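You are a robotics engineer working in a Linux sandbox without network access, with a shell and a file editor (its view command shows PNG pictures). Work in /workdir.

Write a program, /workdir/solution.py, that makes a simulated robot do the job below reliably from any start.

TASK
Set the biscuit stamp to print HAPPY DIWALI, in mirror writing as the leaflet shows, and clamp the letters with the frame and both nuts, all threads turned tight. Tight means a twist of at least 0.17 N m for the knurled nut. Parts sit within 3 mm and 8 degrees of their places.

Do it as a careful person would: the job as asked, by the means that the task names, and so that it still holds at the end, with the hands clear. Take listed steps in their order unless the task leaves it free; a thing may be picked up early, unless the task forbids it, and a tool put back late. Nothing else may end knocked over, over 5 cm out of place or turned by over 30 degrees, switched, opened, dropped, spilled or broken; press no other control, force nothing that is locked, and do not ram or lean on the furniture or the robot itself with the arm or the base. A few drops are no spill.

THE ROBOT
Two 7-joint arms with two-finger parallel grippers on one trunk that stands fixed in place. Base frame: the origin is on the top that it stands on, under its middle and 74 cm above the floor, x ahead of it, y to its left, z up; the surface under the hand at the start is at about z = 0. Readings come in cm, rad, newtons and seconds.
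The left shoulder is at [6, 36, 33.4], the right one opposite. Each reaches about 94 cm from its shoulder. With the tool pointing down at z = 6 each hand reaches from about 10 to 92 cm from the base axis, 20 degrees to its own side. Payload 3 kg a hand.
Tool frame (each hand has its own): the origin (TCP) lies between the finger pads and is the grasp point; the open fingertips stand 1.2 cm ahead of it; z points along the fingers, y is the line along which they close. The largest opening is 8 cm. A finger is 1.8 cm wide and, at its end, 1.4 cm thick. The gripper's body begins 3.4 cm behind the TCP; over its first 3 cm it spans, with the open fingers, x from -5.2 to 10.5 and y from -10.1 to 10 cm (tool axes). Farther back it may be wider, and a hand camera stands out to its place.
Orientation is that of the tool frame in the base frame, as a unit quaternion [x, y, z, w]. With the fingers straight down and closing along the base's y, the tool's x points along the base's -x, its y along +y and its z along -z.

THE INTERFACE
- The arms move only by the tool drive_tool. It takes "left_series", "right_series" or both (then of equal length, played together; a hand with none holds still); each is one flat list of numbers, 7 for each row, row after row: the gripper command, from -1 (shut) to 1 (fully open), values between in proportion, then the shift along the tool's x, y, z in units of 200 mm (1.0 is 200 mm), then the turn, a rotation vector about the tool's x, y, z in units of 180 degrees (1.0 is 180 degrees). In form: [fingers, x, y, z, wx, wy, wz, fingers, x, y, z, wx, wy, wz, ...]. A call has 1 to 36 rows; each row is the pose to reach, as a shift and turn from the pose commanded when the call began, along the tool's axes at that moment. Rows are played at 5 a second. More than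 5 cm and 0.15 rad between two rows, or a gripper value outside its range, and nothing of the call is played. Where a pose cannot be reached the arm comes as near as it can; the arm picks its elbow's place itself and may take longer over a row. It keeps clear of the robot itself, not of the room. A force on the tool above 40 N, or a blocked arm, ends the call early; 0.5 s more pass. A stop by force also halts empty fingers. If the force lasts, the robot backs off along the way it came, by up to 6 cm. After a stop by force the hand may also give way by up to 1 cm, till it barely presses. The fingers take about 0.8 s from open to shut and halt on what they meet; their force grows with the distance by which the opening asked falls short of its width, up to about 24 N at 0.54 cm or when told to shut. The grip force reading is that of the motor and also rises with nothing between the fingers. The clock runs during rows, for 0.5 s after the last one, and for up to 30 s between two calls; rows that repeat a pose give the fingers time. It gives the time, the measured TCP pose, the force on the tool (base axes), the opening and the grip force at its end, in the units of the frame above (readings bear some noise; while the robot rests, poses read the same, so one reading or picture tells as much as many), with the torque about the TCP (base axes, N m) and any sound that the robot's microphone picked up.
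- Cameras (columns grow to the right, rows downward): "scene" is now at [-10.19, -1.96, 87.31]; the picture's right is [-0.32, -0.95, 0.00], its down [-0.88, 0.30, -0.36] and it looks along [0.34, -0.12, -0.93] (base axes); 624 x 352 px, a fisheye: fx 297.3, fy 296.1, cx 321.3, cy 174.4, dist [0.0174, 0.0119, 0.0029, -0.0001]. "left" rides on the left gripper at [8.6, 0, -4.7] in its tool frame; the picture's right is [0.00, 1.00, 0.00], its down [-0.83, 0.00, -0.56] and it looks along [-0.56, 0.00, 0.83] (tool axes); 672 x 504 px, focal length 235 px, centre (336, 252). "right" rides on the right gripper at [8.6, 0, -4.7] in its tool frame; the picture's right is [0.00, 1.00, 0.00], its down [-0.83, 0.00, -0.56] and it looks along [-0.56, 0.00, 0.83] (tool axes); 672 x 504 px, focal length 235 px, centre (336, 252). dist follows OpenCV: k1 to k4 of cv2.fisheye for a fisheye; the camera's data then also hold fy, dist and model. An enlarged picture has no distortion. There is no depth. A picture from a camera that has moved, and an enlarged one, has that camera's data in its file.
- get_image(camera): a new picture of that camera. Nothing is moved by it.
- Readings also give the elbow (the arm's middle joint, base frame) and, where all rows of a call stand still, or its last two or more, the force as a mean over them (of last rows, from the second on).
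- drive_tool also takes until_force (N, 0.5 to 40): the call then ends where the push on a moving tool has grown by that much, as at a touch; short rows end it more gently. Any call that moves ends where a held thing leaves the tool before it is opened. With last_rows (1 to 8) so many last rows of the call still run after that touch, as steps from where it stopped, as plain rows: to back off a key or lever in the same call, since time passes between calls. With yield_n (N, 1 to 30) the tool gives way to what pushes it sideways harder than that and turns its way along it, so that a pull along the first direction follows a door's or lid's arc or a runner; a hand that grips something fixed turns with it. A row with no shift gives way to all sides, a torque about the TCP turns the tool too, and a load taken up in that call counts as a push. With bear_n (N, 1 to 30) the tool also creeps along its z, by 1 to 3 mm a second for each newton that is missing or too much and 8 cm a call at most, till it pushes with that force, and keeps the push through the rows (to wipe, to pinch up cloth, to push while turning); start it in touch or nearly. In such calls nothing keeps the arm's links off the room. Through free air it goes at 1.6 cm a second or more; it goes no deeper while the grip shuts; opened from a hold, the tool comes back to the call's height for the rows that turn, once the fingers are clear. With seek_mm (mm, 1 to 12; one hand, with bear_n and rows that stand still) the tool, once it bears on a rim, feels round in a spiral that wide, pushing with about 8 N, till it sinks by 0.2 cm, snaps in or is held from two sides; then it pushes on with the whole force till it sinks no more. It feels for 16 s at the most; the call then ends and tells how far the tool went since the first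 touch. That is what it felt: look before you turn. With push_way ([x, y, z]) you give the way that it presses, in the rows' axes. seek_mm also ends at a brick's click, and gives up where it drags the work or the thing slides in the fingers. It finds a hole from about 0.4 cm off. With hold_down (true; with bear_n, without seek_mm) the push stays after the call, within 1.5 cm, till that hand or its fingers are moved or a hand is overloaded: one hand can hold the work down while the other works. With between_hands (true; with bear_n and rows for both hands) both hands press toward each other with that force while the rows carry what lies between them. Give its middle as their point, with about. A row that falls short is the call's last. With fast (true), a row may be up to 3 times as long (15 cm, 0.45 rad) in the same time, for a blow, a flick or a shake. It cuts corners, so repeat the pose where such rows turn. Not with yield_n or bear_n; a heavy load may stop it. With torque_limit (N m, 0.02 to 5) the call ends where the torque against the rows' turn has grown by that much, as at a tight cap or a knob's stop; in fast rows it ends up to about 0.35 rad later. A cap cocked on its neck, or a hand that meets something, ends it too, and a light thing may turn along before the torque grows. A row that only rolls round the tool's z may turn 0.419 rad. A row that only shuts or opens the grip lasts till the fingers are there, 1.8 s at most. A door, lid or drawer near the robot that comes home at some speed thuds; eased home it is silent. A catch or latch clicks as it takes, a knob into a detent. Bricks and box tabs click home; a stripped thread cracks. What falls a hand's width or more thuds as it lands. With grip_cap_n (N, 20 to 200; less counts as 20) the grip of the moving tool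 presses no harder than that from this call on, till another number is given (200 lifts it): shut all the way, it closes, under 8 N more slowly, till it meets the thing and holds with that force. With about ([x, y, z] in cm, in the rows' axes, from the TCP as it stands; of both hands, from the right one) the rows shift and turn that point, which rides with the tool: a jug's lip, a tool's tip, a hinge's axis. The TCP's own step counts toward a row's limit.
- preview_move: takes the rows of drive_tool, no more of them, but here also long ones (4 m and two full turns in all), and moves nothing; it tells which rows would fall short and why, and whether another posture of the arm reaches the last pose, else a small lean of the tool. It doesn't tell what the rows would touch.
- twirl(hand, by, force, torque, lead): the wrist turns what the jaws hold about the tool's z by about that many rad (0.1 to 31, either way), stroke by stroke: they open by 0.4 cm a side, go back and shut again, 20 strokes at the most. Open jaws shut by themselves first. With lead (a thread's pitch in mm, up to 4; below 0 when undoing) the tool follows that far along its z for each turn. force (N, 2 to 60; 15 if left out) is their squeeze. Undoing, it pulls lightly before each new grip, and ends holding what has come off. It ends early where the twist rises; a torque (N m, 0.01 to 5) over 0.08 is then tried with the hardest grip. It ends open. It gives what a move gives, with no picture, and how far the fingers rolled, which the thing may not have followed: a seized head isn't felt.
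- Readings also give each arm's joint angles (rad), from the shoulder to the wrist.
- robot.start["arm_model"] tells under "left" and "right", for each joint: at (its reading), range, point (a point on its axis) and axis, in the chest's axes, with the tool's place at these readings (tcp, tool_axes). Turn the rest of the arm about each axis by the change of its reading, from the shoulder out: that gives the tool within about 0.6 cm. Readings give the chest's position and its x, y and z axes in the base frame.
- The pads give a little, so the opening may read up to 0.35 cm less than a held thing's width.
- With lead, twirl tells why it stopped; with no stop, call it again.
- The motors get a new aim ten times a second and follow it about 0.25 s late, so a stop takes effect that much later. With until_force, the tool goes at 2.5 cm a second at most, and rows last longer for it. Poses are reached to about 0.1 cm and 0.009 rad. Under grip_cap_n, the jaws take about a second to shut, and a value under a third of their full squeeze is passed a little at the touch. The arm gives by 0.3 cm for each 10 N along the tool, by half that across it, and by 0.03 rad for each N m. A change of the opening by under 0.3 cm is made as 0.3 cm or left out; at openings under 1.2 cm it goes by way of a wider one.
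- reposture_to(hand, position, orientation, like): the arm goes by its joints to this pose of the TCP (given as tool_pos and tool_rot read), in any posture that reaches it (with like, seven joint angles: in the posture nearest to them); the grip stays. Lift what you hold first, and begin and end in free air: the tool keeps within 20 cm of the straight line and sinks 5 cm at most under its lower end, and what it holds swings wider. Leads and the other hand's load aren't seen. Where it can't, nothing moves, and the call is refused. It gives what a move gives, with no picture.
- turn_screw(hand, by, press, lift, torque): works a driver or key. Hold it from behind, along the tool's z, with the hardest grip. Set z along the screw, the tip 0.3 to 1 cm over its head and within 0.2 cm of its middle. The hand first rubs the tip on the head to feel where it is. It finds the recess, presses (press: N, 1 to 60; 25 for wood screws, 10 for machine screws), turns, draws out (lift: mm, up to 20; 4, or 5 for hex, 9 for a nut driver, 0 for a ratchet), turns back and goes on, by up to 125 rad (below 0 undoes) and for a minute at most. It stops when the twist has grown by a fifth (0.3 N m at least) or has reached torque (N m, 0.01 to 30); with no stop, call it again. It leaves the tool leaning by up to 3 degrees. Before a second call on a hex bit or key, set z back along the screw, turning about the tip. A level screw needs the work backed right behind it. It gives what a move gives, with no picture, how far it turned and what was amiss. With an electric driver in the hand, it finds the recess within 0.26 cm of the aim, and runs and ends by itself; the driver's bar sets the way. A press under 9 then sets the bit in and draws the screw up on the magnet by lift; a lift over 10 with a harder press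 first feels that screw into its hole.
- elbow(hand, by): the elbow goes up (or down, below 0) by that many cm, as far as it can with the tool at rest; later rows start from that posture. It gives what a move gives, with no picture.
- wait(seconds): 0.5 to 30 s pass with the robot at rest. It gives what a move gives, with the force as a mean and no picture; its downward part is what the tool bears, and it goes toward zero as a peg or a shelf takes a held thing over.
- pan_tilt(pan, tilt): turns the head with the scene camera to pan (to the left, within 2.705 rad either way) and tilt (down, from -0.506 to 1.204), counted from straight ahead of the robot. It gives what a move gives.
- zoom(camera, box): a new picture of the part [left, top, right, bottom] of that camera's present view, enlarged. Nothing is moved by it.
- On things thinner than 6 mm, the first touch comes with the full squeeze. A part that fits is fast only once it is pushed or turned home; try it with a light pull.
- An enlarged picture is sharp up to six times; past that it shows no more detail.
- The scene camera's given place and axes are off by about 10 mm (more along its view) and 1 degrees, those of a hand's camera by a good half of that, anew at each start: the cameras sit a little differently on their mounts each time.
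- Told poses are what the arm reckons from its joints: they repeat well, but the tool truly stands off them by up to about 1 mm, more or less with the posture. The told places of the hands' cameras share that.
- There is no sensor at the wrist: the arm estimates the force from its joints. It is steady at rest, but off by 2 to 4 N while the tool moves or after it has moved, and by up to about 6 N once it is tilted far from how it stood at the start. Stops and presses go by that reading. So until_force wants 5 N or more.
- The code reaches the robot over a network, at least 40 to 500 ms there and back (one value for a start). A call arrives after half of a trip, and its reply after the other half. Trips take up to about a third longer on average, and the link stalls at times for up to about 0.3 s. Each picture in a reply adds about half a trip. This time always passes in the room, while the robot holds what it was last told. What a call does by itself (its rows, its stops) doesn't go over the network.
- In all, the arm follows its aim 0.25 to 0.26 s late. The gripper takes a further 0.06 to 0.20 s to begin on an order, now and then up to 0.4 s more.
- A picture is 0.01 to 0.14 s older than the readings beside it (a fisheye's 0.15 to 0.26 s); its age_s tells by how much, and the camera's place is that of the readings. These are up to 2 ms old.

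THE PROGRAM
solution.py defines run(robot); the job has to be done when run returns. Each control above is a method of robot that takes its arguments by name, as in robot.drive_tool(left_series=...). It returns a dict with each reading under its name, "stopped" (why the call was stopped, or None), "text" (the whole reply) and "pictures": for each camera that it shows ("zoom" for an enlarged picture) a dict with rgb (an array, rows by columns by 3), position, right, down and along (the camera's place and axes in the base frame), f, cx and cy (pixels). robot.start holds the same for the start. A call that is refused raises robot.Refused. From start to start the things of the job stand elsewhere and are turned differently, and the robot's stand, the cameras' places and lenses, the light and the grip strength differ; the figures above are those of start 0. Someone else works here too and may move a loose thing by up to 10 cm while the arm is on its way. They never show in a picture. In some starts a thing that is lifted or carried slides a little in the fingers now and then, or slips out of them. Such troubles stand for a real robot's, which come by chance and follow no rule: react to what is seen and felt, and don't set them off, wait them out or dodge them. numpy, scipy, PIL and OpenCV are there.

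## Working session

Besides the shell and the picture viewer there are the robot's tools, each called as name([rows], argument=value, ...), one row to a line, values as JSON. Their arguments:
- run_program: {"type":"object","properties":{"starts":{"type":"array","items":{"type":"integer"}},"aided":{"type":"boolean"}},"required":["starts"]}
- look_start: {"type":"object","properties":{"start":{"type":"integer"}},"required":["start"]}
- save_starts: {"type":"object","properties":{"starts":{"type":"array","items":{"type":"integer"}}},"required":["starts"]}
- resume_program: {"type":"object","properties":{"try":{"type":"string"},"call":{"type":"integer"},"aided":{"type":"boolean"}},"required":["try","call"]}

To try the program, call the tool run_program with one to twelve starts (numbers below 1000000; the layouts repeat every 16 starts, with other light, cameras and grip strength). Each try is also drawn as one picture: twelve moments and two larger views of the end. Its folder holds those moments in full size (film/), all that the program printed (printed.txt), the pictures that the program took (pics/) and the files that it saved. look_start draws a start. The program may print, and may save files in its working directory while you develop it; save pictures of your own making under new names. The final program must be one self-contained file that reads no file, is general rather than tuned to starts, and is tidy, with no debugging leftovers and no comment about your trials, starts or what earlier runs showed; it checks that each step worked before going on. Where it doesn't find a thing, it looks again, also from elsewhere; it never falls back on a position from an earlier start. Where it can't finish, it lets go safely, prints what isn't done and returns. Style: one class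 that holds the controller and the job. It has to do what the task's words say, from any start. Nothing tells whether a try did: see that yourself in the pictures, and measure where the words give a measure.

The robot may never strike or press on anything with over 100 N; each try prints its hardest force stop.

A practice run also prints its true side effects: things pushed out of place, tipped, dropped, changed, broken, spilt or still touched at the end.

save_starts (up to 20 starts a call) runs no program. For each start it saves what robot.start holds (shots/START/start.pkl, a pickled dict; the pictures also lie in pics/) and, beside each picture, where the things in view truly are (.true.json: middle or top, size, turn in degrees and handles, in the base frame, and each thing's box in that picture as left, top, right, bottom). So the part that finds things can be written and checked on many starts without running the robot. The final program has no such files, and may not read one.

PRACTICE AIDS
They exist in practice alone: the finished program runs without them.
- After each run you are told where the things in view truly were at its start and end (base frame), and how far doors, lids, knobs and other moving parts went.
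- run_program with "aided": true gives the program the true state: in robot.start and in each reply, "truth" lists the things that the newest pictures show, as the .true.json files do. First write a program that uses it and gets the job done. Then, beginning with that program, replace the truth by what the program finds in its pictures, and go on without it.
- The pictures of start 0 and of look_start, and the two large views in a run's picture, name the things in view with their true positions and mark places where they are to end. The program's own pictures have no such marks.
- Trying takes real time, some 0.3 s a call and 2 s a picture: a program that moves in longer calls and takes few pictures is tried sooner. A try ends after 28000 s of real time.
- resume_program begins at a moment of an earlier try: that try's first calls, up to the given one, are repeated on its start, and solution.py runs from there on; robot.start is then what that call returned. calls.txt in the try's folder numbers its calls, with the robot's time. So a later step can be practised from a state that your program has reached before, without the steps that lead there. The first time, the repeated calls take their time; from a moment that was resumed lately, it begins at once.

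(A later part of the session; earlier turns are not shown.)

```bash
cd /workdir; cat dev/src/e_motion.py
```

```text
# ---------------------------------------------------------------- the robot at work

class Stamper:
    """The controller and the job. A step that goes wrong raises RuntimeError."""

    def __init__(self, robot):
        self.robot = robot
        self.readings = robot.start
        self.arms = []
        for name in HANDS:
            model = robot.start["arm_model"][name]
            arm = Record(name=name, limits=np.array(model["range"]), load=None, opening=8.0,
                         shoulder=np.add(model["point"][1], robot.start["chest position"]),
                         signs=np.resize([np.sign(model["axis"][0][2]), 1], 7), parked=False)
            arm.aim = self.tool(arm)
            self.arms.append(arm)
        self.mounts = {name: np.eye(4) for name in (*HANDS, "scene")}
        self.tints = {}
        self.calibrated = self.inspected = False
        self.block = self.leaflet = None
        self.trays, self.things, self.seated, self.tight = [], [], [], []
        self.walls = np.array([[0, -52], [68, 52]], float)
        self.cloths = []
        self.bare, self.unseen, self.lost_at = None, [], None
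        self.last_plan, self.failed_plans = None, []

    # ------------------------------------------------------------ readings

    def read(self, arm, what):
        return np.array(self.readings[f"{arm.name}_{what}"], float)

    def tool(self, arm):
        return pose(self.read(arm, "tool_pos"),
                    Rotation.from_quat(self.read(arm, "tool_rot")).as_rotvec())

    def joints(self, arm):
        return self.read(arm, "joint angles")

    def width(self, arm):
        return float(self.read(arm, "gripper_width"))

    def other(self, arm):
        return self.arms[arm is self.arms[0]]

    # ------------------------------------------------------------ short moves

    def drive(self, arm, rows, **options):
        """Plays (opening, pose) rows and tells whether the call was stopped."""
        series = []
        for opening, goal in rows:
            series += [opening / 4 - 1, *(inverse(arm.aim) @ goal)[:3, 3] / 20,
                       *turn_between(arm.aim, goal) / np.pi]
        self.readings = self.robot.drive_tool(
            **{f"{arm.name}_series": [float(value) for value in series]}, **options)
        arm.opening, arm.aim = rows[-1]
        arm.parked = False
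        stopped = self.readings["stopped"]
        distance, angle = apart(arm.aim, self.tool(arm))
        if stopped or distance > 0.6 or angle > 0.05:
            arm.aim = self.tool(arm)
            if not stopped:
                raise RuntimeError(f"the {arm.name} hand fell short of its aim")
        self.check_load(arm)
        return bool(stopped)

    def check_load(self, arm):
        if arm.load and self.width(arm) < 0.3:
            name, arm.load, self.lost_at = name_of(arm.load), None, self.tool(arm)[:3, 3]
            raise RuntimeError(f"the {name} slipped out of the {arm.name} hand")

    def line(self, arm, goal, opening, step):
        distance, angle = apart(arm.aim, goal)
        count = int(min(max(distance / step, angle / 0.1), 32)) + 1
        shift, turn = goal[:3, 3] - arm.aim[:3, 3], turn_between(arm.aim, goal)
        opening = arm.opening if opening is None else opening
        return [(opening, pose(shift * k / count) @ arm.aim @ pose(turn=turn * k / count))
                for k in range(1, count + 1)]

    def move(self, arm, goal, opening=None, step=1.5, rest=1):
        rows = self.line(arm, goal, opening, step)
        if self.drive(arm, rows + rows[-1:] * rest):
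            raise RuntimeError(f"the {arm.name} hand was stopped: {self.readings['stopped']}")

    def feel(self, arm, goal, step=0.45, force=7.0, near=0.15):
        """Goes toward the goal and tells whether it met something before it was near. The force
        reading is rough while the arm moves, so a touch counts only once it repeats."""
        left = np.inf
        while self.drive(arm, self.line(arm, goal, None, step), until_force=force):
            before, left = left, apart(self.tool(arm), goal)[0]
            note("stop", left, self.read(arm, "force"), self.readings["stopped"][:60])
            if left < near or left > before - 0.1:
                return left >= near
        return False

    def set_fingers(self, arm, opening):
        self.drive(arm, [(opening, arm.aim)])

    def true_up(self, arm, goal):
        """The aim that brings the tool to the goal, given how it now misses its aim."""
        miss = arm.aim[:3, 3] - self.tool(arm)[:3, 3]
        return pose(miss) @ goal @ pose(turn=turn_between(self.tool(arm), arm.aim))

    # ------------------------------------------------------------ obstacles

    def body_balls(self, arm, joints=None):
        frames = link_frames(arm, self.joints(arm) if joints is None else joints)
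        return np.vstack([*arm_balls(arm, frames), *riding(frames[-1], rough_hand_balls(arm.opening))])

    def tall_obstacles(self):
        (_, right), (front, left) = self.walls
        found = [boxes(np.eye(4), [slab(50, 150, 0, 150, x=front + 50),
                                   slab(150, 50, 0, 150, y=right - 50),
                                   slab(150, 50, 0, 150, y=left + 50), TABLE]),
                 boxes(np.eye(4), MAST, 1), boxes(np.eye(4), MAST_FOOT, 4.5), *self.cloths]
        if self.leaflet is not None:
            found += [boxes(self.leaflet @ leaf, [LEAF]) for leaf in LEAVES]
        return np.vstack(found)

    def low_obstacles(self, without=()):
        found = [boxes(level(*arm.shoulder[:2]), parts, rounding) for arm in self.arms
                 for parts, rounding in ((ARM_POST, 7), (ARM_FOOT, 2))] + [boxes(np.eye(4), KEEP_OUT)]
        found += [boxes(tray.place, tray.solids) for tray in self.trays]
        if self.block is not None:
            found.append(boxes(self.block, BLOCK_SOLIDS))
        for thing in self.things:
            if not among(thing, without):
                found.append(boxes(thing.place, SOLIDS[thing.kind]))
        found += [boxes(self.block @ seat.place, SOLIDS[seat.kind]) for seat in self.seated]
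        return np.vstack(found)

    def obstacles(self, without=()):
        return np.vstack([self.tall_obstacles(), self.low_obstacles(without)])

    def room_for_hand(self, tools, opening, obstacles):
        balls = hand_balls(opening)
        return gap(np.array([carry_balls(tool, balls) for tool in tools]), obstacles, 1.5)

    def room_for_arm(self, arm, joints, obstacles, beside, opening=None):
        """Room around the links in each posture; with an opening, around the hand as well."""
        frames = link_frames(arm, joints)
        hand = rough_hand_balls(opening or 3.0)
        if arm.load and opening is not None:
            hand = np.vstack([hand, carry_balls(arm.load.held, OUTSIDES[arm.load.kind])])
        hand = riding(frames[-1], hand)
        links = arm_balls(arm, frames, range(1, 6))
        whole = np.concatenate([links, hand], 1)
        room = np.minimum(gap(links if opening is None else whole, obstacles),
                          gap(whole, ball_boxes(beside)))
        outer = np.concatenate([arm_balls(arm, frames, (4, 5)), hand], 1)[:, :, None]
        inner = arm_balls(arm, frames, (0, 1))[:, None]
        own = np.linalg.norm(outer[..., :3] - inner[..., :3], axis=3) - outer[..., 3] - inner[..., 3]
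        return np.minimum(room, own.min((1, 2)) - 3)

    # ------------------------------------------------------------ long moves

    def posture(self, arm, stops, obstacles, beside=None):
        """The best postures in which the tool can go through these poses, or None."""
        if beside is None:
            beside = self.body_balls(self.other(arm), self.other(arm).rest)
        chain, cost = [], 0.03 * max(-stops[0][1, 3] * np.sign(arm.shoulder[1]), 0)
        cost += 1.5 * sum(plan.arm is arm and alike(plan.stops[0], stops[0], 2, 0.3)
                          for plan in self.failed_plans)
        for stop in stops:
            joints = solve_arm(arm, stop)
            if not len(joints):
                return None
            if not chain:
                chain.append(joints[np.argsort(awkwardness(arm, joints))[:160:2]])
                cost += 0.08 * abs(chain[0] - self.joints(arm)).sum(1)
            else:
                roll = turn_between(tool_of(arm, chain[-1][0]), stop)[2] * arm.signs[6]
                steps = abs(chain[-1][:, None] + np.eye(7)[6] * roll - joints) * (0.3, 1, 0.3, 1, 1, 1, 2)
                chain.append(joints[steps.sum(2).argmin(1)])
                cost += np.where(steps.max(2).min(1) < 0.45, 0, np.inf)
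            room = self.room_for_arm(arm, chain[-1], obstacles, beside)
            elbow = link_frames(arm, chain[-1])[2][1][:, 1]
            to_wall = np.minimum(elbow - self.walls[0, 1], self.walls[1, 1] - elbow)
            strain = awkwardness(arm, chain[-1]) + 0.3 * (3 - room) + 0.1 * np.maximum(22 - to_wall, 0)
            cost += np.where(room > 1.0, strain, np.inf) / len(stops)
            if not np.isfinite(cost).any():
                return None
        return Record(arm=arm, stops=stops, joints=np.array(chain)[:, cost.argmin()], cost=cost.min())

    def leg_is_free(self, arm, one, two, room_in):
        """Whether a straight line of the joints is clear. Near its ends it may be as tight as they are."""
        share = np.linspace(0, 1, 8 + int(abs(two - one).max() * 14))[:, None]
        joints = one + share * (two - one)
        path = link_frames(arm, joints)[-1][1]
        if (np.linalg.norm(path - path[0] - share * (path[-1] - path[0]), axis=1).max() > 17
                or path[:, 2].min() < min(path[0, 2], path[-1, 2]) - 4):
            return False
        room = room_in(joints)
        needed = np.min([room[end] - 0.2 + 0.25 * np.linalg.norm(path - path[end], axis=1)
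                         for end in (0, -1)], 0)
        return (room >= np.minimum(needed, 1.8)).all()

    def route(self, arm, goal, refused):
        """Postures to pass on the way to the goal: the shortest way over a growing, random road map."""
        room_in = partial(self.room_for_arm, arm, obstacles=self.obstacles(), opening=self.width(arm),
                          beside=self.body_balls(self.other(arm)))
        nodes, free, chance = [self.joints(arm), goal], {}, np.random.default_rng(len(refused))
        for spread in np.linspace(2, 14, 16):
            fringe, reached = [(0.0, 0.0, [0])], set()
            while fringe:
                _, cost, path = heappop(fringe)
                last, leg = path[-1], tuple(path[-2:])
                if last in reached:
                    continue
                if last and leg not in free:
                    free[leg] = (tuple(nodes[leg[0]].round(1)), tuple(nodes[last])) not in refused and (
                        self.leg_is_free(arm, nodes[leg[0]], nodes[last], room_in))
                if last and not free[leg]:
                    continue
                if last == 1:
                    return [nodes[k] for k in path[1:]]
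                reached.add(last)
                for k in set(range(len(nodes))) - reached:
                    far = cost + 1 + abs(nodes[k] - nodes[last]).max()
                    heappush(fringe, (far + abs(nodes[k] - goal).max(), far, path + [k]))
            for one, two in product((nodes[0], goal), (nodes[0], goal) * 2 + (arm.rest,) * 2):
                guess = one + chance.random() * (two - one)
                shift = chance.normal((0, 0, 7), (spread, spread, 4))
                joints = solve_arm(arm, pose(shift) @ tool_of(arm, guess))
                joints = joints[np.argsort(abs(joints - guess).sum(1) + awkwardness(arm, joints))[:1]]
                if len(joints) and room_in(joints)[0] > 1.8:
                    nodes.append(joints[0])
        raise RuntimeError(f"no free way for the {arm.name} arm")

    def follow(self, arm, one, two, insist):
        """Goes along a straight line of the joints and tells whether that worked. The robot won't
        swing as near to its own body as it will drive, so a refused stretch is halved, then driven."""
        tool = tool_of(arm, two)
        try:
            self.readings = self.robot.reposture_to(
                hand=arm.name, position=tool[:3, 3].tolist(), like=two.tolist(),
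                orientation=Rotation.from_matrix(tool[:3, :3]).as_quat().tolist())
        except self.robot.Refused:
            if not insist:
                return False
            if abs(two - one).max() > 0.2:
                half = (one + two) / 2
                return self.follow(arm, one, half, True) and self.follow(arm, half, two, True)
            self.move(arm, tool, rest=0)
            note("driven", self.joints(arm) - two)
            return abs(self.joints(arm) - two).max() < 0.4
        arm.aim, arm.parked = self.tool(arm) if self.readings["stopped"] else tool, False
        self.check_load(arm)
        if self.readings["stopped"]:
            raise RuntimeError(f"the {arm.name} arm was stopped: {self.readings['stopped']}")
        return True

    def swing(self, arm, goal):
        refused = set()
        for _ in range(6):
            for joints in self.route(arm, goal, refused):
                start = self.joints(arm)
                if not self.follow(arm, start, joints, insist=bool(refused)):
                    refused.add((tuple(start.round(1)), tuple(joints)))
                    break
            else:
                return
        raise RuntimeError(f"the {arm.name} arm can't get there")

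    def park(self, arm):
        if not arm.parked:
            self.swing(arm, arm.rest)
            arm.parked = True

    def travel(self, plan):
        """Brings the planned arm to its first stop, with the other arm out of the way."""
        self.park(self.other(plan.arm))
        self.last_plan = plan
        self.swing(plan.arm, plan.joints[0])

    def rise(self):
        """Takes both hands straight up and back, before anything is known of the table."""
        for arm in self.arms:
            rest = level(42, arm.shoulder[1], 50) @ fingers_down(np.pi)
            joints = solve_arm(arm, rest)
            arm.rest = joints[awkwardness(arm, joints).argmin()]
            self.move(arm, raised(arm.aim, max(38 - arm.aim[2, 3], 0)), step=4, rest=0)
            self.move(arm, level(40, *arm.aim[1:3, 3]) @ pose(turn=turn_between(np.eye(4), arm.aim)),
                      step=4, rest=0)
        for arm in self.arms:
            self.park(arm)
```

```bash
cd /workdir; cat dev/src/f_perceive.py; cat dev/hook.py
```

```text
    # ------------------------------------------------------------ pictures

    def scene_view(self):
        """The whole table from above, pieced together from enlarged views of the head camera."""
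        for arm in self.arms:
            self.park(arm)
        whole = self.robot.get_image(camera="scene")["pictures"]["scene"]
        head = camera_of(whole)
        head.place = self.mounts["scene"] @ head.place
        above = camera_above(head, (39, 0, 0), (38, 60), 14)
        total, weight = 0, 1e-6
        for x, y in product((18, 48), (39, 13, -13, -39)):
            seen = carry(inverse(head.place), (x, y, 0))
            off_axis = np.hypot(*seen[:2])
            spot = head.centre + head.f * np.arctan2(off_axis, seen[2]) * seen[:2] / off_axis
            corner = np.clip(spot - 54, 0, np.array(head.size[::-1]) - 108).astype(int).tolist()
            picture = self.robot.zoom(camera="scene", box=corner + [k + 108 for k in corner])
            camera = camera_of(picture["pictures"]["zoom"])
            camera.place = self.mounts["scene"] @ camera.place
            share = warp(margins(camera.size), camera, above)[..., None]
            total = total + share * warp(log_colours(picture["pictures"]["zoom"]["rgb"]), camera, above)
            weight = weight + share
        logs, covered = (total / weight).astype(np.float32), weight[..., 0] > 3
        view = view_of(above, logs, self.tints.setdefault("scene", tint_of(logs[covered])))
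        view.hidden |= ~covered
        hide(view, MAST[2:] + [disc(5, 0, 5)], np.eye(4), 4)
        for arm in self.arms:
            hide(view, ARM_POST + ARM_FOOT, level(*arm.shoulder[:2]), 1)
            for *point, radius in self.body_balls(arm):
                size = radius * view.f / (view.place[2, 3] - point[2])
                cv2.circle(view.hidden, project(view, point).astype(int).tolist(), int(size), 1, -1)
        return view

    def hand_view(self, arm, point, span):
        """A picture from the hand, enlarged to show span cm to each side of the point."""
        seen = carry(inverse(self.tool(arm) @ HAND_CAMERA @ self.mounts[arm.name]), point)
        half = HAND_PICTURE / 2 / np.clip(HAND_PICTURE[1] / 2 / HAND_FOCUS * seen[2] / span, 1, 5)
        spot = np.clip(HAND_PICTURE / 2 + HAND_FOCUS * seen[:2] / seen[2], half, HAND_PICTURE - half)
        box = np.r_[spot - half, spot + half].round().astype(int).tolist()
        picture = self.robot.zoom(camera=arm.name, box=box)["pictures"]["zoom"]
        camera, logs = camera_of(picture), log_colours(picture["rgb"])
        camera.place = camera.place @ self.mounts[arm.name]
        if arm.name not in self.tints:
            spots = project(camera, self.bare)
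            spots = spots[((spots > 0) & (spots < camera.size[::-1])).all(1)]
            self.tints[arm.name] = tint_of(sample(logs, spots[None]))
        view = view_of(camera, logs, self.tints[arm.name])
        hide(view, finger_parts(self.width(arm)), self.tool(arm), int(view.f / 70))
        if self.leaflet is not None:
            hide(view, [carry(leaf, slab(21.4, 0.3, 0, 12)) for leaf in LEAVES], self.leaflet, 3)
        return view

    def vantage(self, arms, point, yaws, distance):
        """Takes a hand to where its camera looks at the point; gives that arm, or None."""
        obstacles, plans = self.obstacles(), []
        for arm, yaw, pitch in product(arms, yaws, (0, 20 * DEG)):
            tool = fingers_down(yaw * DEG, pitch)
            tool[:3, 3] = point - carry(tool @ HAND_CAMERA, (0, 0, distance))
            if self.room_for_hand([tool], 8, obstacles)[0] > 1:
                plans.append(self.posture(arm, [tool], obstacles))
        plan = cheapest(plans)
        if plan:
            self.travel(plan)
            self.move(plan.arm, plan.stops[0], 7.0)
            return plan.arm

    def calibrate(self, arm):
        """Finds how the hand's camera sits, from views of the block."""
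        views, block = [], self.block
        self.mounts[arm.name] = np.eye(4)
        for yaw, aside in ((90, 0), (180, 5), (180, -5), (270, 0)):
            middle = carry(block, (0, 0, BLOCK_TOP))
            if self.vantage([arm], middle + (0, aside, 0), [yaw], 17):
                views.append(self.hand_view(arm, middle, 12))

        def seen(values, view):
            return inverse(view.place @ pose(values[:3], values[3:6])) @ block @ pose(
                values[6:9], values[9:])

        if len(views) < 3:
            raise RuntimeError(f"the {arm.name} hand can't look at the block")
        spread = (0.5, 0.5, 0.5, 0.015, 0.015, 0.015, 1.5, 1.5, 0.01, 0.001, 0.001, 0.03)
        values, _ = fit(views, [ROUGH_BLOCK_OUTLINE], seen, spread, (70, 50, 40, 30, 16, 8))
        values, quality = fit(views, [BLOCK_OUTLINE, POCKET_OUTLINE], seen, spread, (6, 4, 3, 3), values)
        note("calibrate", arm.name, values, quality)
        if quality < 0.6:
            raise RuntimeError(f"the block doesn't show where expected to the {arm.name} hand")
        self.mounts[arm.name] = pose(values[:3], values[3:6])
        self.block = block @ pose(values[6:9], values[9:])

    def calibrate_head(self, view, block_seen):
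        """Corrects the head camera by the block, which the hands have measured."""
        error = self.block @ inverse(block_seen)
        if apart(self.block, block_seen)[0] < 4:
            place = error @ view.place
            values, _ = fit([view], [BLOCK_OUTLINE], lambda values, _: inverse(
                place @ pose(values[:3], values[3:])) @ self.block, (1, 1, 1.5, 0.015, 0.015, 0.015),
                            (8, 4, 3))
            self.mounts["scene"] = (place @ pose(values[:3], values[3:]) @ inverse(view.place)
                                    @ self.mounts["scene"])

    # ------------------------------------------------------------ finding things

    def find_large(self, view, image, outline, near, yaws, least):
        places = [level(*near, 0, yaw * DEG) for yaw in yaws]
        score, place = match(view, image, outline.parts, places, (28, 48), 2.5)[0]
        self.dbg.append(score)
        return refine(view, [outline], place, LYING, 1.2)[0] if score > least else None

    def find_furnishings(self, view):
        """Finds the walls, the leaflet, the trays, the block and the cloth in a scene view."""
        self.dbg = []
        table = (abs(view.red) < 0.1) & (view.teal > -0.3) & (view.hidden == 0)
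        rows, columns = np.flatnonzero(table.mean(1) > 0.2), np.flatnonzero(table.mean(0) > 0.1)
        self.walls = np.array([at_height(view, np.array(pixel), 0)[:2] for pixel in (
            (columns[-1] - 14, rows[-1]), (columns[0], rows[0] + 14))])
        self.bare = np.array([at_height(view, pixel[::-1] * 20, 0)
                              for pixel in np.argwhere(table[::20, ::20])])
        self.leaflet = self.find_large(view, view.red, LEAFLET_OUTLINE, (58, 0),
                                       range(-126, -53, 2), 0.15)
        if self.leaflet is not None:
            hide(view, LEAFLET_PARTS, self.leaflet, 3)
        self.trays, rest = [], Record(**{**vars(view), "hidden": view.hidden.copy()})
        for tray in TRAYS:
            place = self.find_large(rest, view.red, tray.outline, (36, 0), range(-180, 0, 3), 0.35)
            if place is not None:
                hide(rest, tray.solids, place, 8)
                self.trays.append(Record(**vars(tray), place=facing(view, RAIL_OUTLINE, place)))
        wood = (view.teal < -0.2) & (view.yellow > 0.2)
        block = self.find_large(view, wood, BLOCK_OUTLINE, (36, 0), range(-180, 0, 3), 0.5)
        if block is None:
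            raise RuntimeError("the stamp block isn't to be seen")
        if not self.seated:
            block = facing(view, POCKET_OUTLINE, block)
        elif apart(block, self.block)[1] > np.pi / 2:
            block = block @ level(0, 0, 0, np.pi)
        self.block = block
        checks = (wood & (view.red < 0.25) & (view.brass < 0.2) & (view.hidden == 0)
                  & (paint(view, [slab(10, 6, 0, 5)], inverse(view.place) @ block) == 0))
        checks = cv2.morphologyEx(checks.astype(np.uint8), cv2.MORPH_OPEN, np.ones((5, 5), np.uint8))
        self.cloths = []
        for blob in blobs(checks, 70):
            ring = np.float32([at_height(view, pixel, 1.5)[:2] for pixel in cv2.convexHull(blob)[:, 0]])
            middle, size, angle = cv2.minAreaRect(ring)
            if cv2.contourArea(ring) > 30 and (middle < self.walls[1] - 3).all():
                self.cloths.append(boxes(level(*middle, 0, angle * DEG),
                                         [slab(size[0] / 2 + 1, size[1] / 2 + 1, -5, 6)], 4))

    def floor_under(self, point):
        if (abs(carry(inverse(self.block), point)[:2]) < (8.8, 4.6)).all():
            return BLOCK_TOP
        return TRAY_FLOOR * any((abs(carry(inverse(tray.place), point)[:2]) < tray.half).all()
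                                for tray in self.trays)

    def on_floor(self, view, pixel, height):
        """The point at this pixel that is that far above whatever lies beneath it."""
        for floor in (BLOCK_TOP, TRAY_FLOOR, 0):
            point = at_height(view, pixel, floor + height)
            if self.floor_under(point) >= floor:
                break
        return point

    def identify(self, view, kind, mask, pixel):
        """The part of that kind whose colour shows at the pixel, or None."""
        if kind == "frame":
            point = self.on_floor(view, pixel, 0.9)
            ranked = match(view, mask, SOLIDS[kind],
                           [level(*point, yaw * DEG) for yaw in range(0, 180, 4)], 5, 4)
            thing = settle(view, kind, None, [ranked[0][1]], 0.6)
            return thing if thing.quality > 0.5 else None
        choices = []
        if kind == "tile":
            top = self.on_floor(view, pixel, TILE_TOP)
            for letter, (place, doubt) in read_letter(view, top).items():
                choices.append(settle(view, kind, letter, [place], 0.15))
                choices[-1].quality += 2 * doubt
            if any(thing.quality > 0.62 for thing in choices):
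                return max(choices, key=lambda thing: thing.quality)
        places = resting_poses(view, kind, pixel, self.floor_under(self.on_floor(view, pixel, 0.8)))
        ranked = match(view, mask if kind == "nut" else view.any, OUTLINES[kind][0].parts,
                       places, 0.6, 12)
        upright = next(place for _, place in ranked if tilt_of(place) < 0.1)
        choices.append(settle(view, kind, None, [upright] + [place for _, place in ranked[:4]], 0.2))
        thing = max(choices, key=lambda thing: thing.quality + 0.1 * bool(thing.letter))
        return thing if thing.quality > 0.3 else None

    def find_things(self, view, wanted):
        """The tiles, the nuts and the frame that the view shows at wanted points."""
        found, scale = [], view.f / view.place[2, 3]
        for kind, mask, least, most in (("tile", view.red > 0.62, 0.04, 2.5),
                                        ("nut", view.brass > 0.2, 1.2, 12),
                                        ("frame", view.teal > 0.22, 15, 200)):
            for blob in blobs(mask & (view.hidden == 0), int(scale * (0.15 if kind == "nut" else 0.5))):
                pixel = (blob.min(0) + blob.max(0)) / 2
                point = self.on_floor(view, pixel, 1.5)
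                sides = [at_height(view, pixel + step, point[2]) - point for step in np.eye(2)]
                if least < len(blob) * np.linalg.norm(np.cross(*sides)) < most and wanted(point):
                    found.append(self.identify(view, kind, mask, pixel))
        return [thing for thing in found if thing]

    def hide_seated(self, view):
        margin = int(0.2 * view.f / np.linalg.norm(view.place[:3, 3] - self.block[:3, 3]))
        for seat in self.seated:
            hide(view, SOLIDS[seat.kind], self.block @ seat.place, margin)
            if seat.kind == "nut":
                hide(view, SOLIDS["nut"], raised(self.block @ seat.place, NUT_HOME - NUT_START), margin)

    def update_things(self, view, wanted):
        """Brings the list of loose things up to date for the wanted points of the view."""
        self.hide_seated(view)
        found, kept = self.find_things(view, wanted), []
        for thing in self.things:
            if wanted(middle_of(thing)) and shows(view, middle_of(thing)):
                again = settle(view, thing.kind, thing.letter, [thing.place], 0.4)
                again.quality -= 0.1
                found += [again] * int(again.quality > 0.5)
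            else:
                kept.append(thing)
        self.things = []
        for thing in sorted(found, key=lambda thing: -thing.quality - 0.2 * bool(thing.letter)) + kept:
            large = thing.kind == "frame"
            if not any(np.linalg.norm((middle_of(thing) - middle_of(known))[:2]) < (20 if large else 1.35)
                       for known in self.things if (known.kind == "frame") == large):
                self.things.append(thing)

    def survey(self):
        view = self.scene_view()
        self.unseen = [spot for spot in SEARCH_SPOTS if not shows(view, spot)]
        self.find_furnishings(view)
        self.update_things(view, lambda point: ((point[:2] > self.walls[0] + 1)
                                                & (point[:2] < self.walls[1] - 1)).all())
        note("survey", self)
        return view

    def look_around(self, arm, point, span):
        view = self.hand_view(arm, point, span)
        for tray in self.trays:
            rim = carry(tray.place, tray.outline.points)
            near = np.linalg.norm(rim - point, axis=1) < 9
            if near.sum() > 20:
                stretch = Record(**{**vars(tray.outline), "points": tray.outline.points[near],
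                                    "along": tray.outline.along[near]})
                place, quality = refine(view, [stretch], tray.place,
                                        (0.2, 0.2, 0.001, 0.001, 0.001, 0.005), 0.4)
                note("tray", place[:2, 3] - tray.place[:2, 3], quality)
                tray.place = place if quality > 0.4 else tray.place
        self.update_things(view, lambda spot: np.linalg.norm((spot - point)[:2]) < span)
        note("look", self, arm, point, span)

    def search(self, kind, enough):
        """Looks with the hands until enough() holds: first where a part was lost and at parts
        that were only seen from afar, then over the whole table, from two sides."""
        spots = sorted(SEARCH_SPOTS, key=lambda spot: spot not in self.unseen)
        if self.lost_at is not None:
            first = (*self.lost_at[:2], 0)
            spots = [first] + sorted(spots, key=lambda spot: np.linalg.norm(np.subtract(spot, first)))
        doubtful = sorted((thing for thing in self.things if thing.kind == kind and not thing.close),
                          key=lambda thing: thing.quality)
        tours = [(middle_of(thing), 0, 15) for thing in doubtful[:3]] + [
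            (spot, side, 25) for group in (spots[:3], spots[3:]) for side in (0, 1) for spot in group]
        for spot, side, distance in tours:
            spot = np.array(spot, float)
            yaws = np.array((0, 45, 90, 315)) * np.sign(spot[1] or 1) * -1 + 180 * side
            arm = self.vantage(self.arms, spot, yaws, distance) or self.vantage(
                self.arms, spot, yaws + 180, distance)
            if arm:
                self.look_around(arm, spot, 0.6 * distance)
                if enough():
                    return

    def locate_block(self, arm, point):
        """Measures the block anew with the hand's camera; gives the view."""
        view = self.hand_view(arm, point, 9)
        bare = Record(**{**vars(view), "hidden": view.hidden.copy()})
        self.hide_seated(bare)
        if arm.load:
            hide(bare, SOLIDS[arm.load.kind], self.tool(arm) @ arm.load.held, int(view.f / 50))
        rough, _ = refine(bare, [ROUGH_BLOCK_OUTLINE], self.block, LYING, 1.2)
        block, quality = max((refine(bare, [BLOCK_OUTLINE, POCKET_OUTLINE],
                                     level(*guess[:2, 3], 0, yaw_of(guess)),
                                     (0.2, 0.2, 0.03, 0.002, 0.002, 0.02), 0.15)
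                              for guess in (self.block, rough)), key=lambda entry: entry[1])
        note("block", self, block, quality)
        if quality < 0.5:
            raise RuntimeError("the block isn't where it was")
        self.block = block
        return view

    def measure_load(self, arm):
        """Measures how the part sits in the fingers, in case it has slid."""
        load, tool = arm.load, self.tool(arm)
        view = self.hand_view(arm, carry(tool @ load.held, (0, 0, 0.6)), 9 if load.kind == "frame" else 2.5)
        outlines, spread = outlines_of(load), (0.08, 0.05, 0.04, 0.01, 0.03, 0.02)
        if load.kind == "nut":
            view.hidden[:] = 0
            outlines, spread = HELD_NUT, (0.3, 0.1, 0.3, 0.01, 0.03, 0.02)
        best, quality = refine(view, outlines, tool @ load.held, spread, 0.3, tool)
        for down, pitch in product((-0.4, 0, 0.4, 0.8), (0, 0.25, -0.25)) if quality < 0.75 else ():
            guess = tool @ pose((0, 0, down), (0, pitch, 0)) @ load.held
            place, other = refine(view, outlines, guess, (0.25, 0.1, 0.25, 0.02, 0.08, 0.05), 0.4, tool)
            if other > quality + 0.05:
                best, quality = place, other
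        note("load", self, arm, inverse(tool) @ best, 0, quality)
        if quality < 0.4:
            raise RuntimeError(f"the {name_of(load)} doesn't sit well in the fingers")
        load.held = inverse(tool) @ best

    def seen_offset(self, view, seat):
        """How far above its seat a part appears to be, or None if it doesn't show there."""
        outlines = [LETTERS[seat.letter]] if seat.letter else OUTLINES[seat.kind]
        tries = [refine(view, outlines, raised(self.block @ seat.place, up),
                        (0.03, 0.03, 0.3, 0.005, 0.005, 0.02), 0.25) for up in (0, -0.6, 0.6)]
        place, quality = max(tries, key=lambda entry: entry[1])
        note("seen", name_of(seat), (inverse(self.block @ seat.place) @ place)[:3, 3], quality)
        return (inverse(self.block @ seat.place) @ place)[2, 3] if quality > 0.5 else None

    def in_place(self, view, seat):
        offset = self.seen_offset(view, seat)
        return offset is not None and offset < 0.25
# ---- dev hook
import pickle, time, traceback, base64
np.set_printoptions(precision=2, suppress=True, linewidth=200)
RESUME = None
STATES = {}
class Spy:
    def __init__(s, robot):
        s.r = robot; s.start = robot.start; s.Refused = robot.Refused; s.n = 0; s.truth = []; s.t = 0; s.pics = 0
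    def __getattr__(s, name):
        f = getattr(s.r, name)
        def g(**k):
            s.n += 1
            try:
                out = f(**k)
            except s.Refused as e:
                say('REFUSED', name, str(e)[:300]); raise
            if out.get('truth'): s.truth = out['truth']
            if 'time_s' in out: s.t = out['time_s']
            if out.get('pictures'): s.pics += 1
            if name == 'reposture_to' and out.get('stopped'): say('STOP', out['text'][:300])
            if name == 'drive_tool' and ('short' in out['text'] or (out.get('stopped') and 'until_force' not in k and 'torque_limit' not in k)): say('TEXT', ' '.join(l for l in out['text'].split('\n') if not l.startswith(('left_', 'right_', 'chest', 'head', 'time_s', 'truth')))[:400])
            return out
        return g
SPY = None
import builtins
LOG = open('log.txt', 'w')
def say(*a):
    builtins.print(f'[{SPY.n} {SPY.t:.0f}s]', *a, file=LOG, flush=True)
def print(*a):
    say('!!', *a); builtins.print(*a)
def truth_of(thing, place=None):
    place = thing.place if place is None else place
    key = {'tile': 'tile', 'nut': 'nut', 'frame': 'teal'}[thing.kind]
    mid = middle_of(Record(kind=thing.kind, place=place))
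    c = [t for t in SPY.truth if key in t['name']]
    if not c: return ''
    t = min(c, key=lambda t: np.linalg.norm(np.subtract(t['centre'], mid)))
    if np.linalg.norm(np.subtract(t['centre'], mid)) > 2.5: return ' NOTRUTH'
    dy = (np.degrees(yaw_of(place)) - t['yaw'] + 90) % 180 - 90
    nm = t['name'].split()[1].upper() if thing.kind == 'tile' else ''
    return f" err{mid - t['centre']}" + (f'{dy:.0f}' if thing.kind != 'nut' else '') + (f' IS {nm}' if nm != (thing.letter or '') else '')
def brief(t):
    return f"{t.letter or t.kind}{middle_of(t)}{np.degrees(yaw_of(t.place)):.0f}" + (f' tilt{np.degrees(tilt_of(t.place)):.0f}' if tilt_of(t.place) > .06 else '') + f" q{getattr(t, 'quality', 0):.2f}"
def block_truth(b):
    t = [t for t in SPY.truth if 'block' in t['name']]
    return f"err{b[:2, 3] - t[0]['centre'][:2]}{np.degrees(yaw_of(b)) - t[0]['yaw']:.1f}" if t else ''
def note(what, *a):
    if what == 'calibrate': say(what, a[0], a[1][:3], a[1][3:6] * 100, a[1][6:9], a[1][9:] * 100, round(a[2], 2))
    elif what == 'survey':
        c = a[0]; say(what, np.array(c.dbg), c.block[:2, 3], block_truth(c.block), '; '.join(brief(t) for t in c.things))
    elif what == 'look':
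        c, arm, p, span = a
        say(what, arm.name, '; '.join(brief(t) + truth_of(t) for t in c.things if np.linalg.norm((middle_of(t) - p)[:2]) < span))
    elif what == 'block':
        c, b, q = a; say(what, (b - c.block)[:3, 3], f'{np.degrees(yaw_of(b) - yaw_of(c.block)):.2f} q{q:.2f}', block_truth(b))
    elif what == 'load':
        c, arm, held, first, q = a
        say(what, (held - arm.load.held)[:3, 3], np.degrees(turn_between(arm.load.held, held)), f'q{first:.2f} {q:.2f}', truth_of(arm.load, c.tool(arm) @ held))
    elif what == 'plan':
        p = a[1]
        say(what, p and f"{p.arm.name} {brief(p.grip.thing)} cost{p.cost:.1f} pitch{np.degrees(np.arcsin(p.grip.tool[2, 0])):.0f} yaw{np.degrees(yaw_of(p.grip.tool)):.0f} open{p.grip.opening:.1f} {'direct' if p.direct else 'STAGE'} {'at hand' if p.grip.at_hand else ''}")
    elif what == 'touch':
        c, arm, goal = a; say('TOUCH', (c.tool(arm) - goal)[:3, 3], c.read(arm, 'force'))
    elif what == 'grip':
        c, arm, g = a; say(what, c.width(arm), round(g.width, 2), (c.tool(arm) - g.tool)[:3, 3], c.read(arm, 'force'))
    elif what == 'insert':
        c, arm, off, h, goal = a; say(what, off, f'h{h:.2f}', (c.tool(arm) - goal)[:3, 3], c.read(arm, 'force'), bool(c.readings['stopped']))
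    elif what == 'stroke':
        c, arm, count, start = a; say(what, count, c.width(arm), f'{np.degrees(turn_between(start, c.tool(arm))[2]):.0f}', (c.tool(arm) - start)[:3, 3], c.read(c.other(arm), 'force'), c.read(arm, 'torque')[2], (c.readings['stopped'] or '')[:110])
    elif what == 'step':
        c = a[0]; say('=====', a[1], f'cpu{time.process_time():.0f} pics{SPY.pics}')
        STATES[SPY.n] = pickle.dumps((SPY.n, dump_state(c)))
    else: say(what, *[np.round(x, 2) if isinstance(x, (float, np.floating)) else x for x in a])
def dump_state(c):
    d = {k: v for k, v in vars(c).items() if k != 'robot'}
    d['readings'] = {k: v for k, v in c.readings.items() if k not in ('pictures', 'truth', 'arm_model')}
    seats = TILE_SEATS + [FRAME_SEAT] + NUT_SEATS
    for k in ('seated', 'tight'): d[k] = [[s is x for s in seats].index(True) for x in d[k]]
    return d
VIEWS = {}
_hand_view, _scene_view = Stamper.hand_view, Stamper.scene_view
def hand_view(c, arm, point, span):
    view = _hand_view(c, arm, point, span)
    VIEWS[SPY.n] = pickle.dumps((SPY.pics, dump_state(c), arm.name, point, span, SPY.truth))
    return view
def scene_view(c):
    view = _scene_view(c)
    VIEWS[SPY.n] = pickle.dumps((SPY.pics - 8, dump_state(c), 'scene', None, None, SPY.truth))
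    return view
Stamper.hand_view, Stamper.scene_view = hand_view, scene_view
def run(robot):
    global SPY
    SPY = Spy(robot)
    try:
        if RESUME:
            SPY.n, d = pickle.loads(base64.b64decode(RESUME))
            c = Stamper.__new__(Stamper); vars(c).update(last_plan=None, failed_plans=[]); vars(c).update(d); vars(c).setdefault('cloths', [np.c_[d['cloth'], np.zeros(len(d['cloth']))]] if 'cloth' in d else []); c.robot = SPY; c.readings = robot.start
            seats = TILE_SEATS + [FRAME_SEAT] + NUT_SEATS
            c.seated = [seats[k] for k in c.seated]; c.tight = [seats[k] for k in c.tight]
            c.readings = SPY.wait(seconds=0.5)
            Stamper.rise = lambda s: None
        else:
            c = Stamper(SPY)
        globals().get('job', Stamper.work)(c)
    except Exception:
        print(traceback.format_exc())
    pickle.dump((STATES, VIEWS), open('dev.pkl', 'wb'))
    say('END', f'cpu{time.process_time():.0f} pics{SPY.pics}')
```

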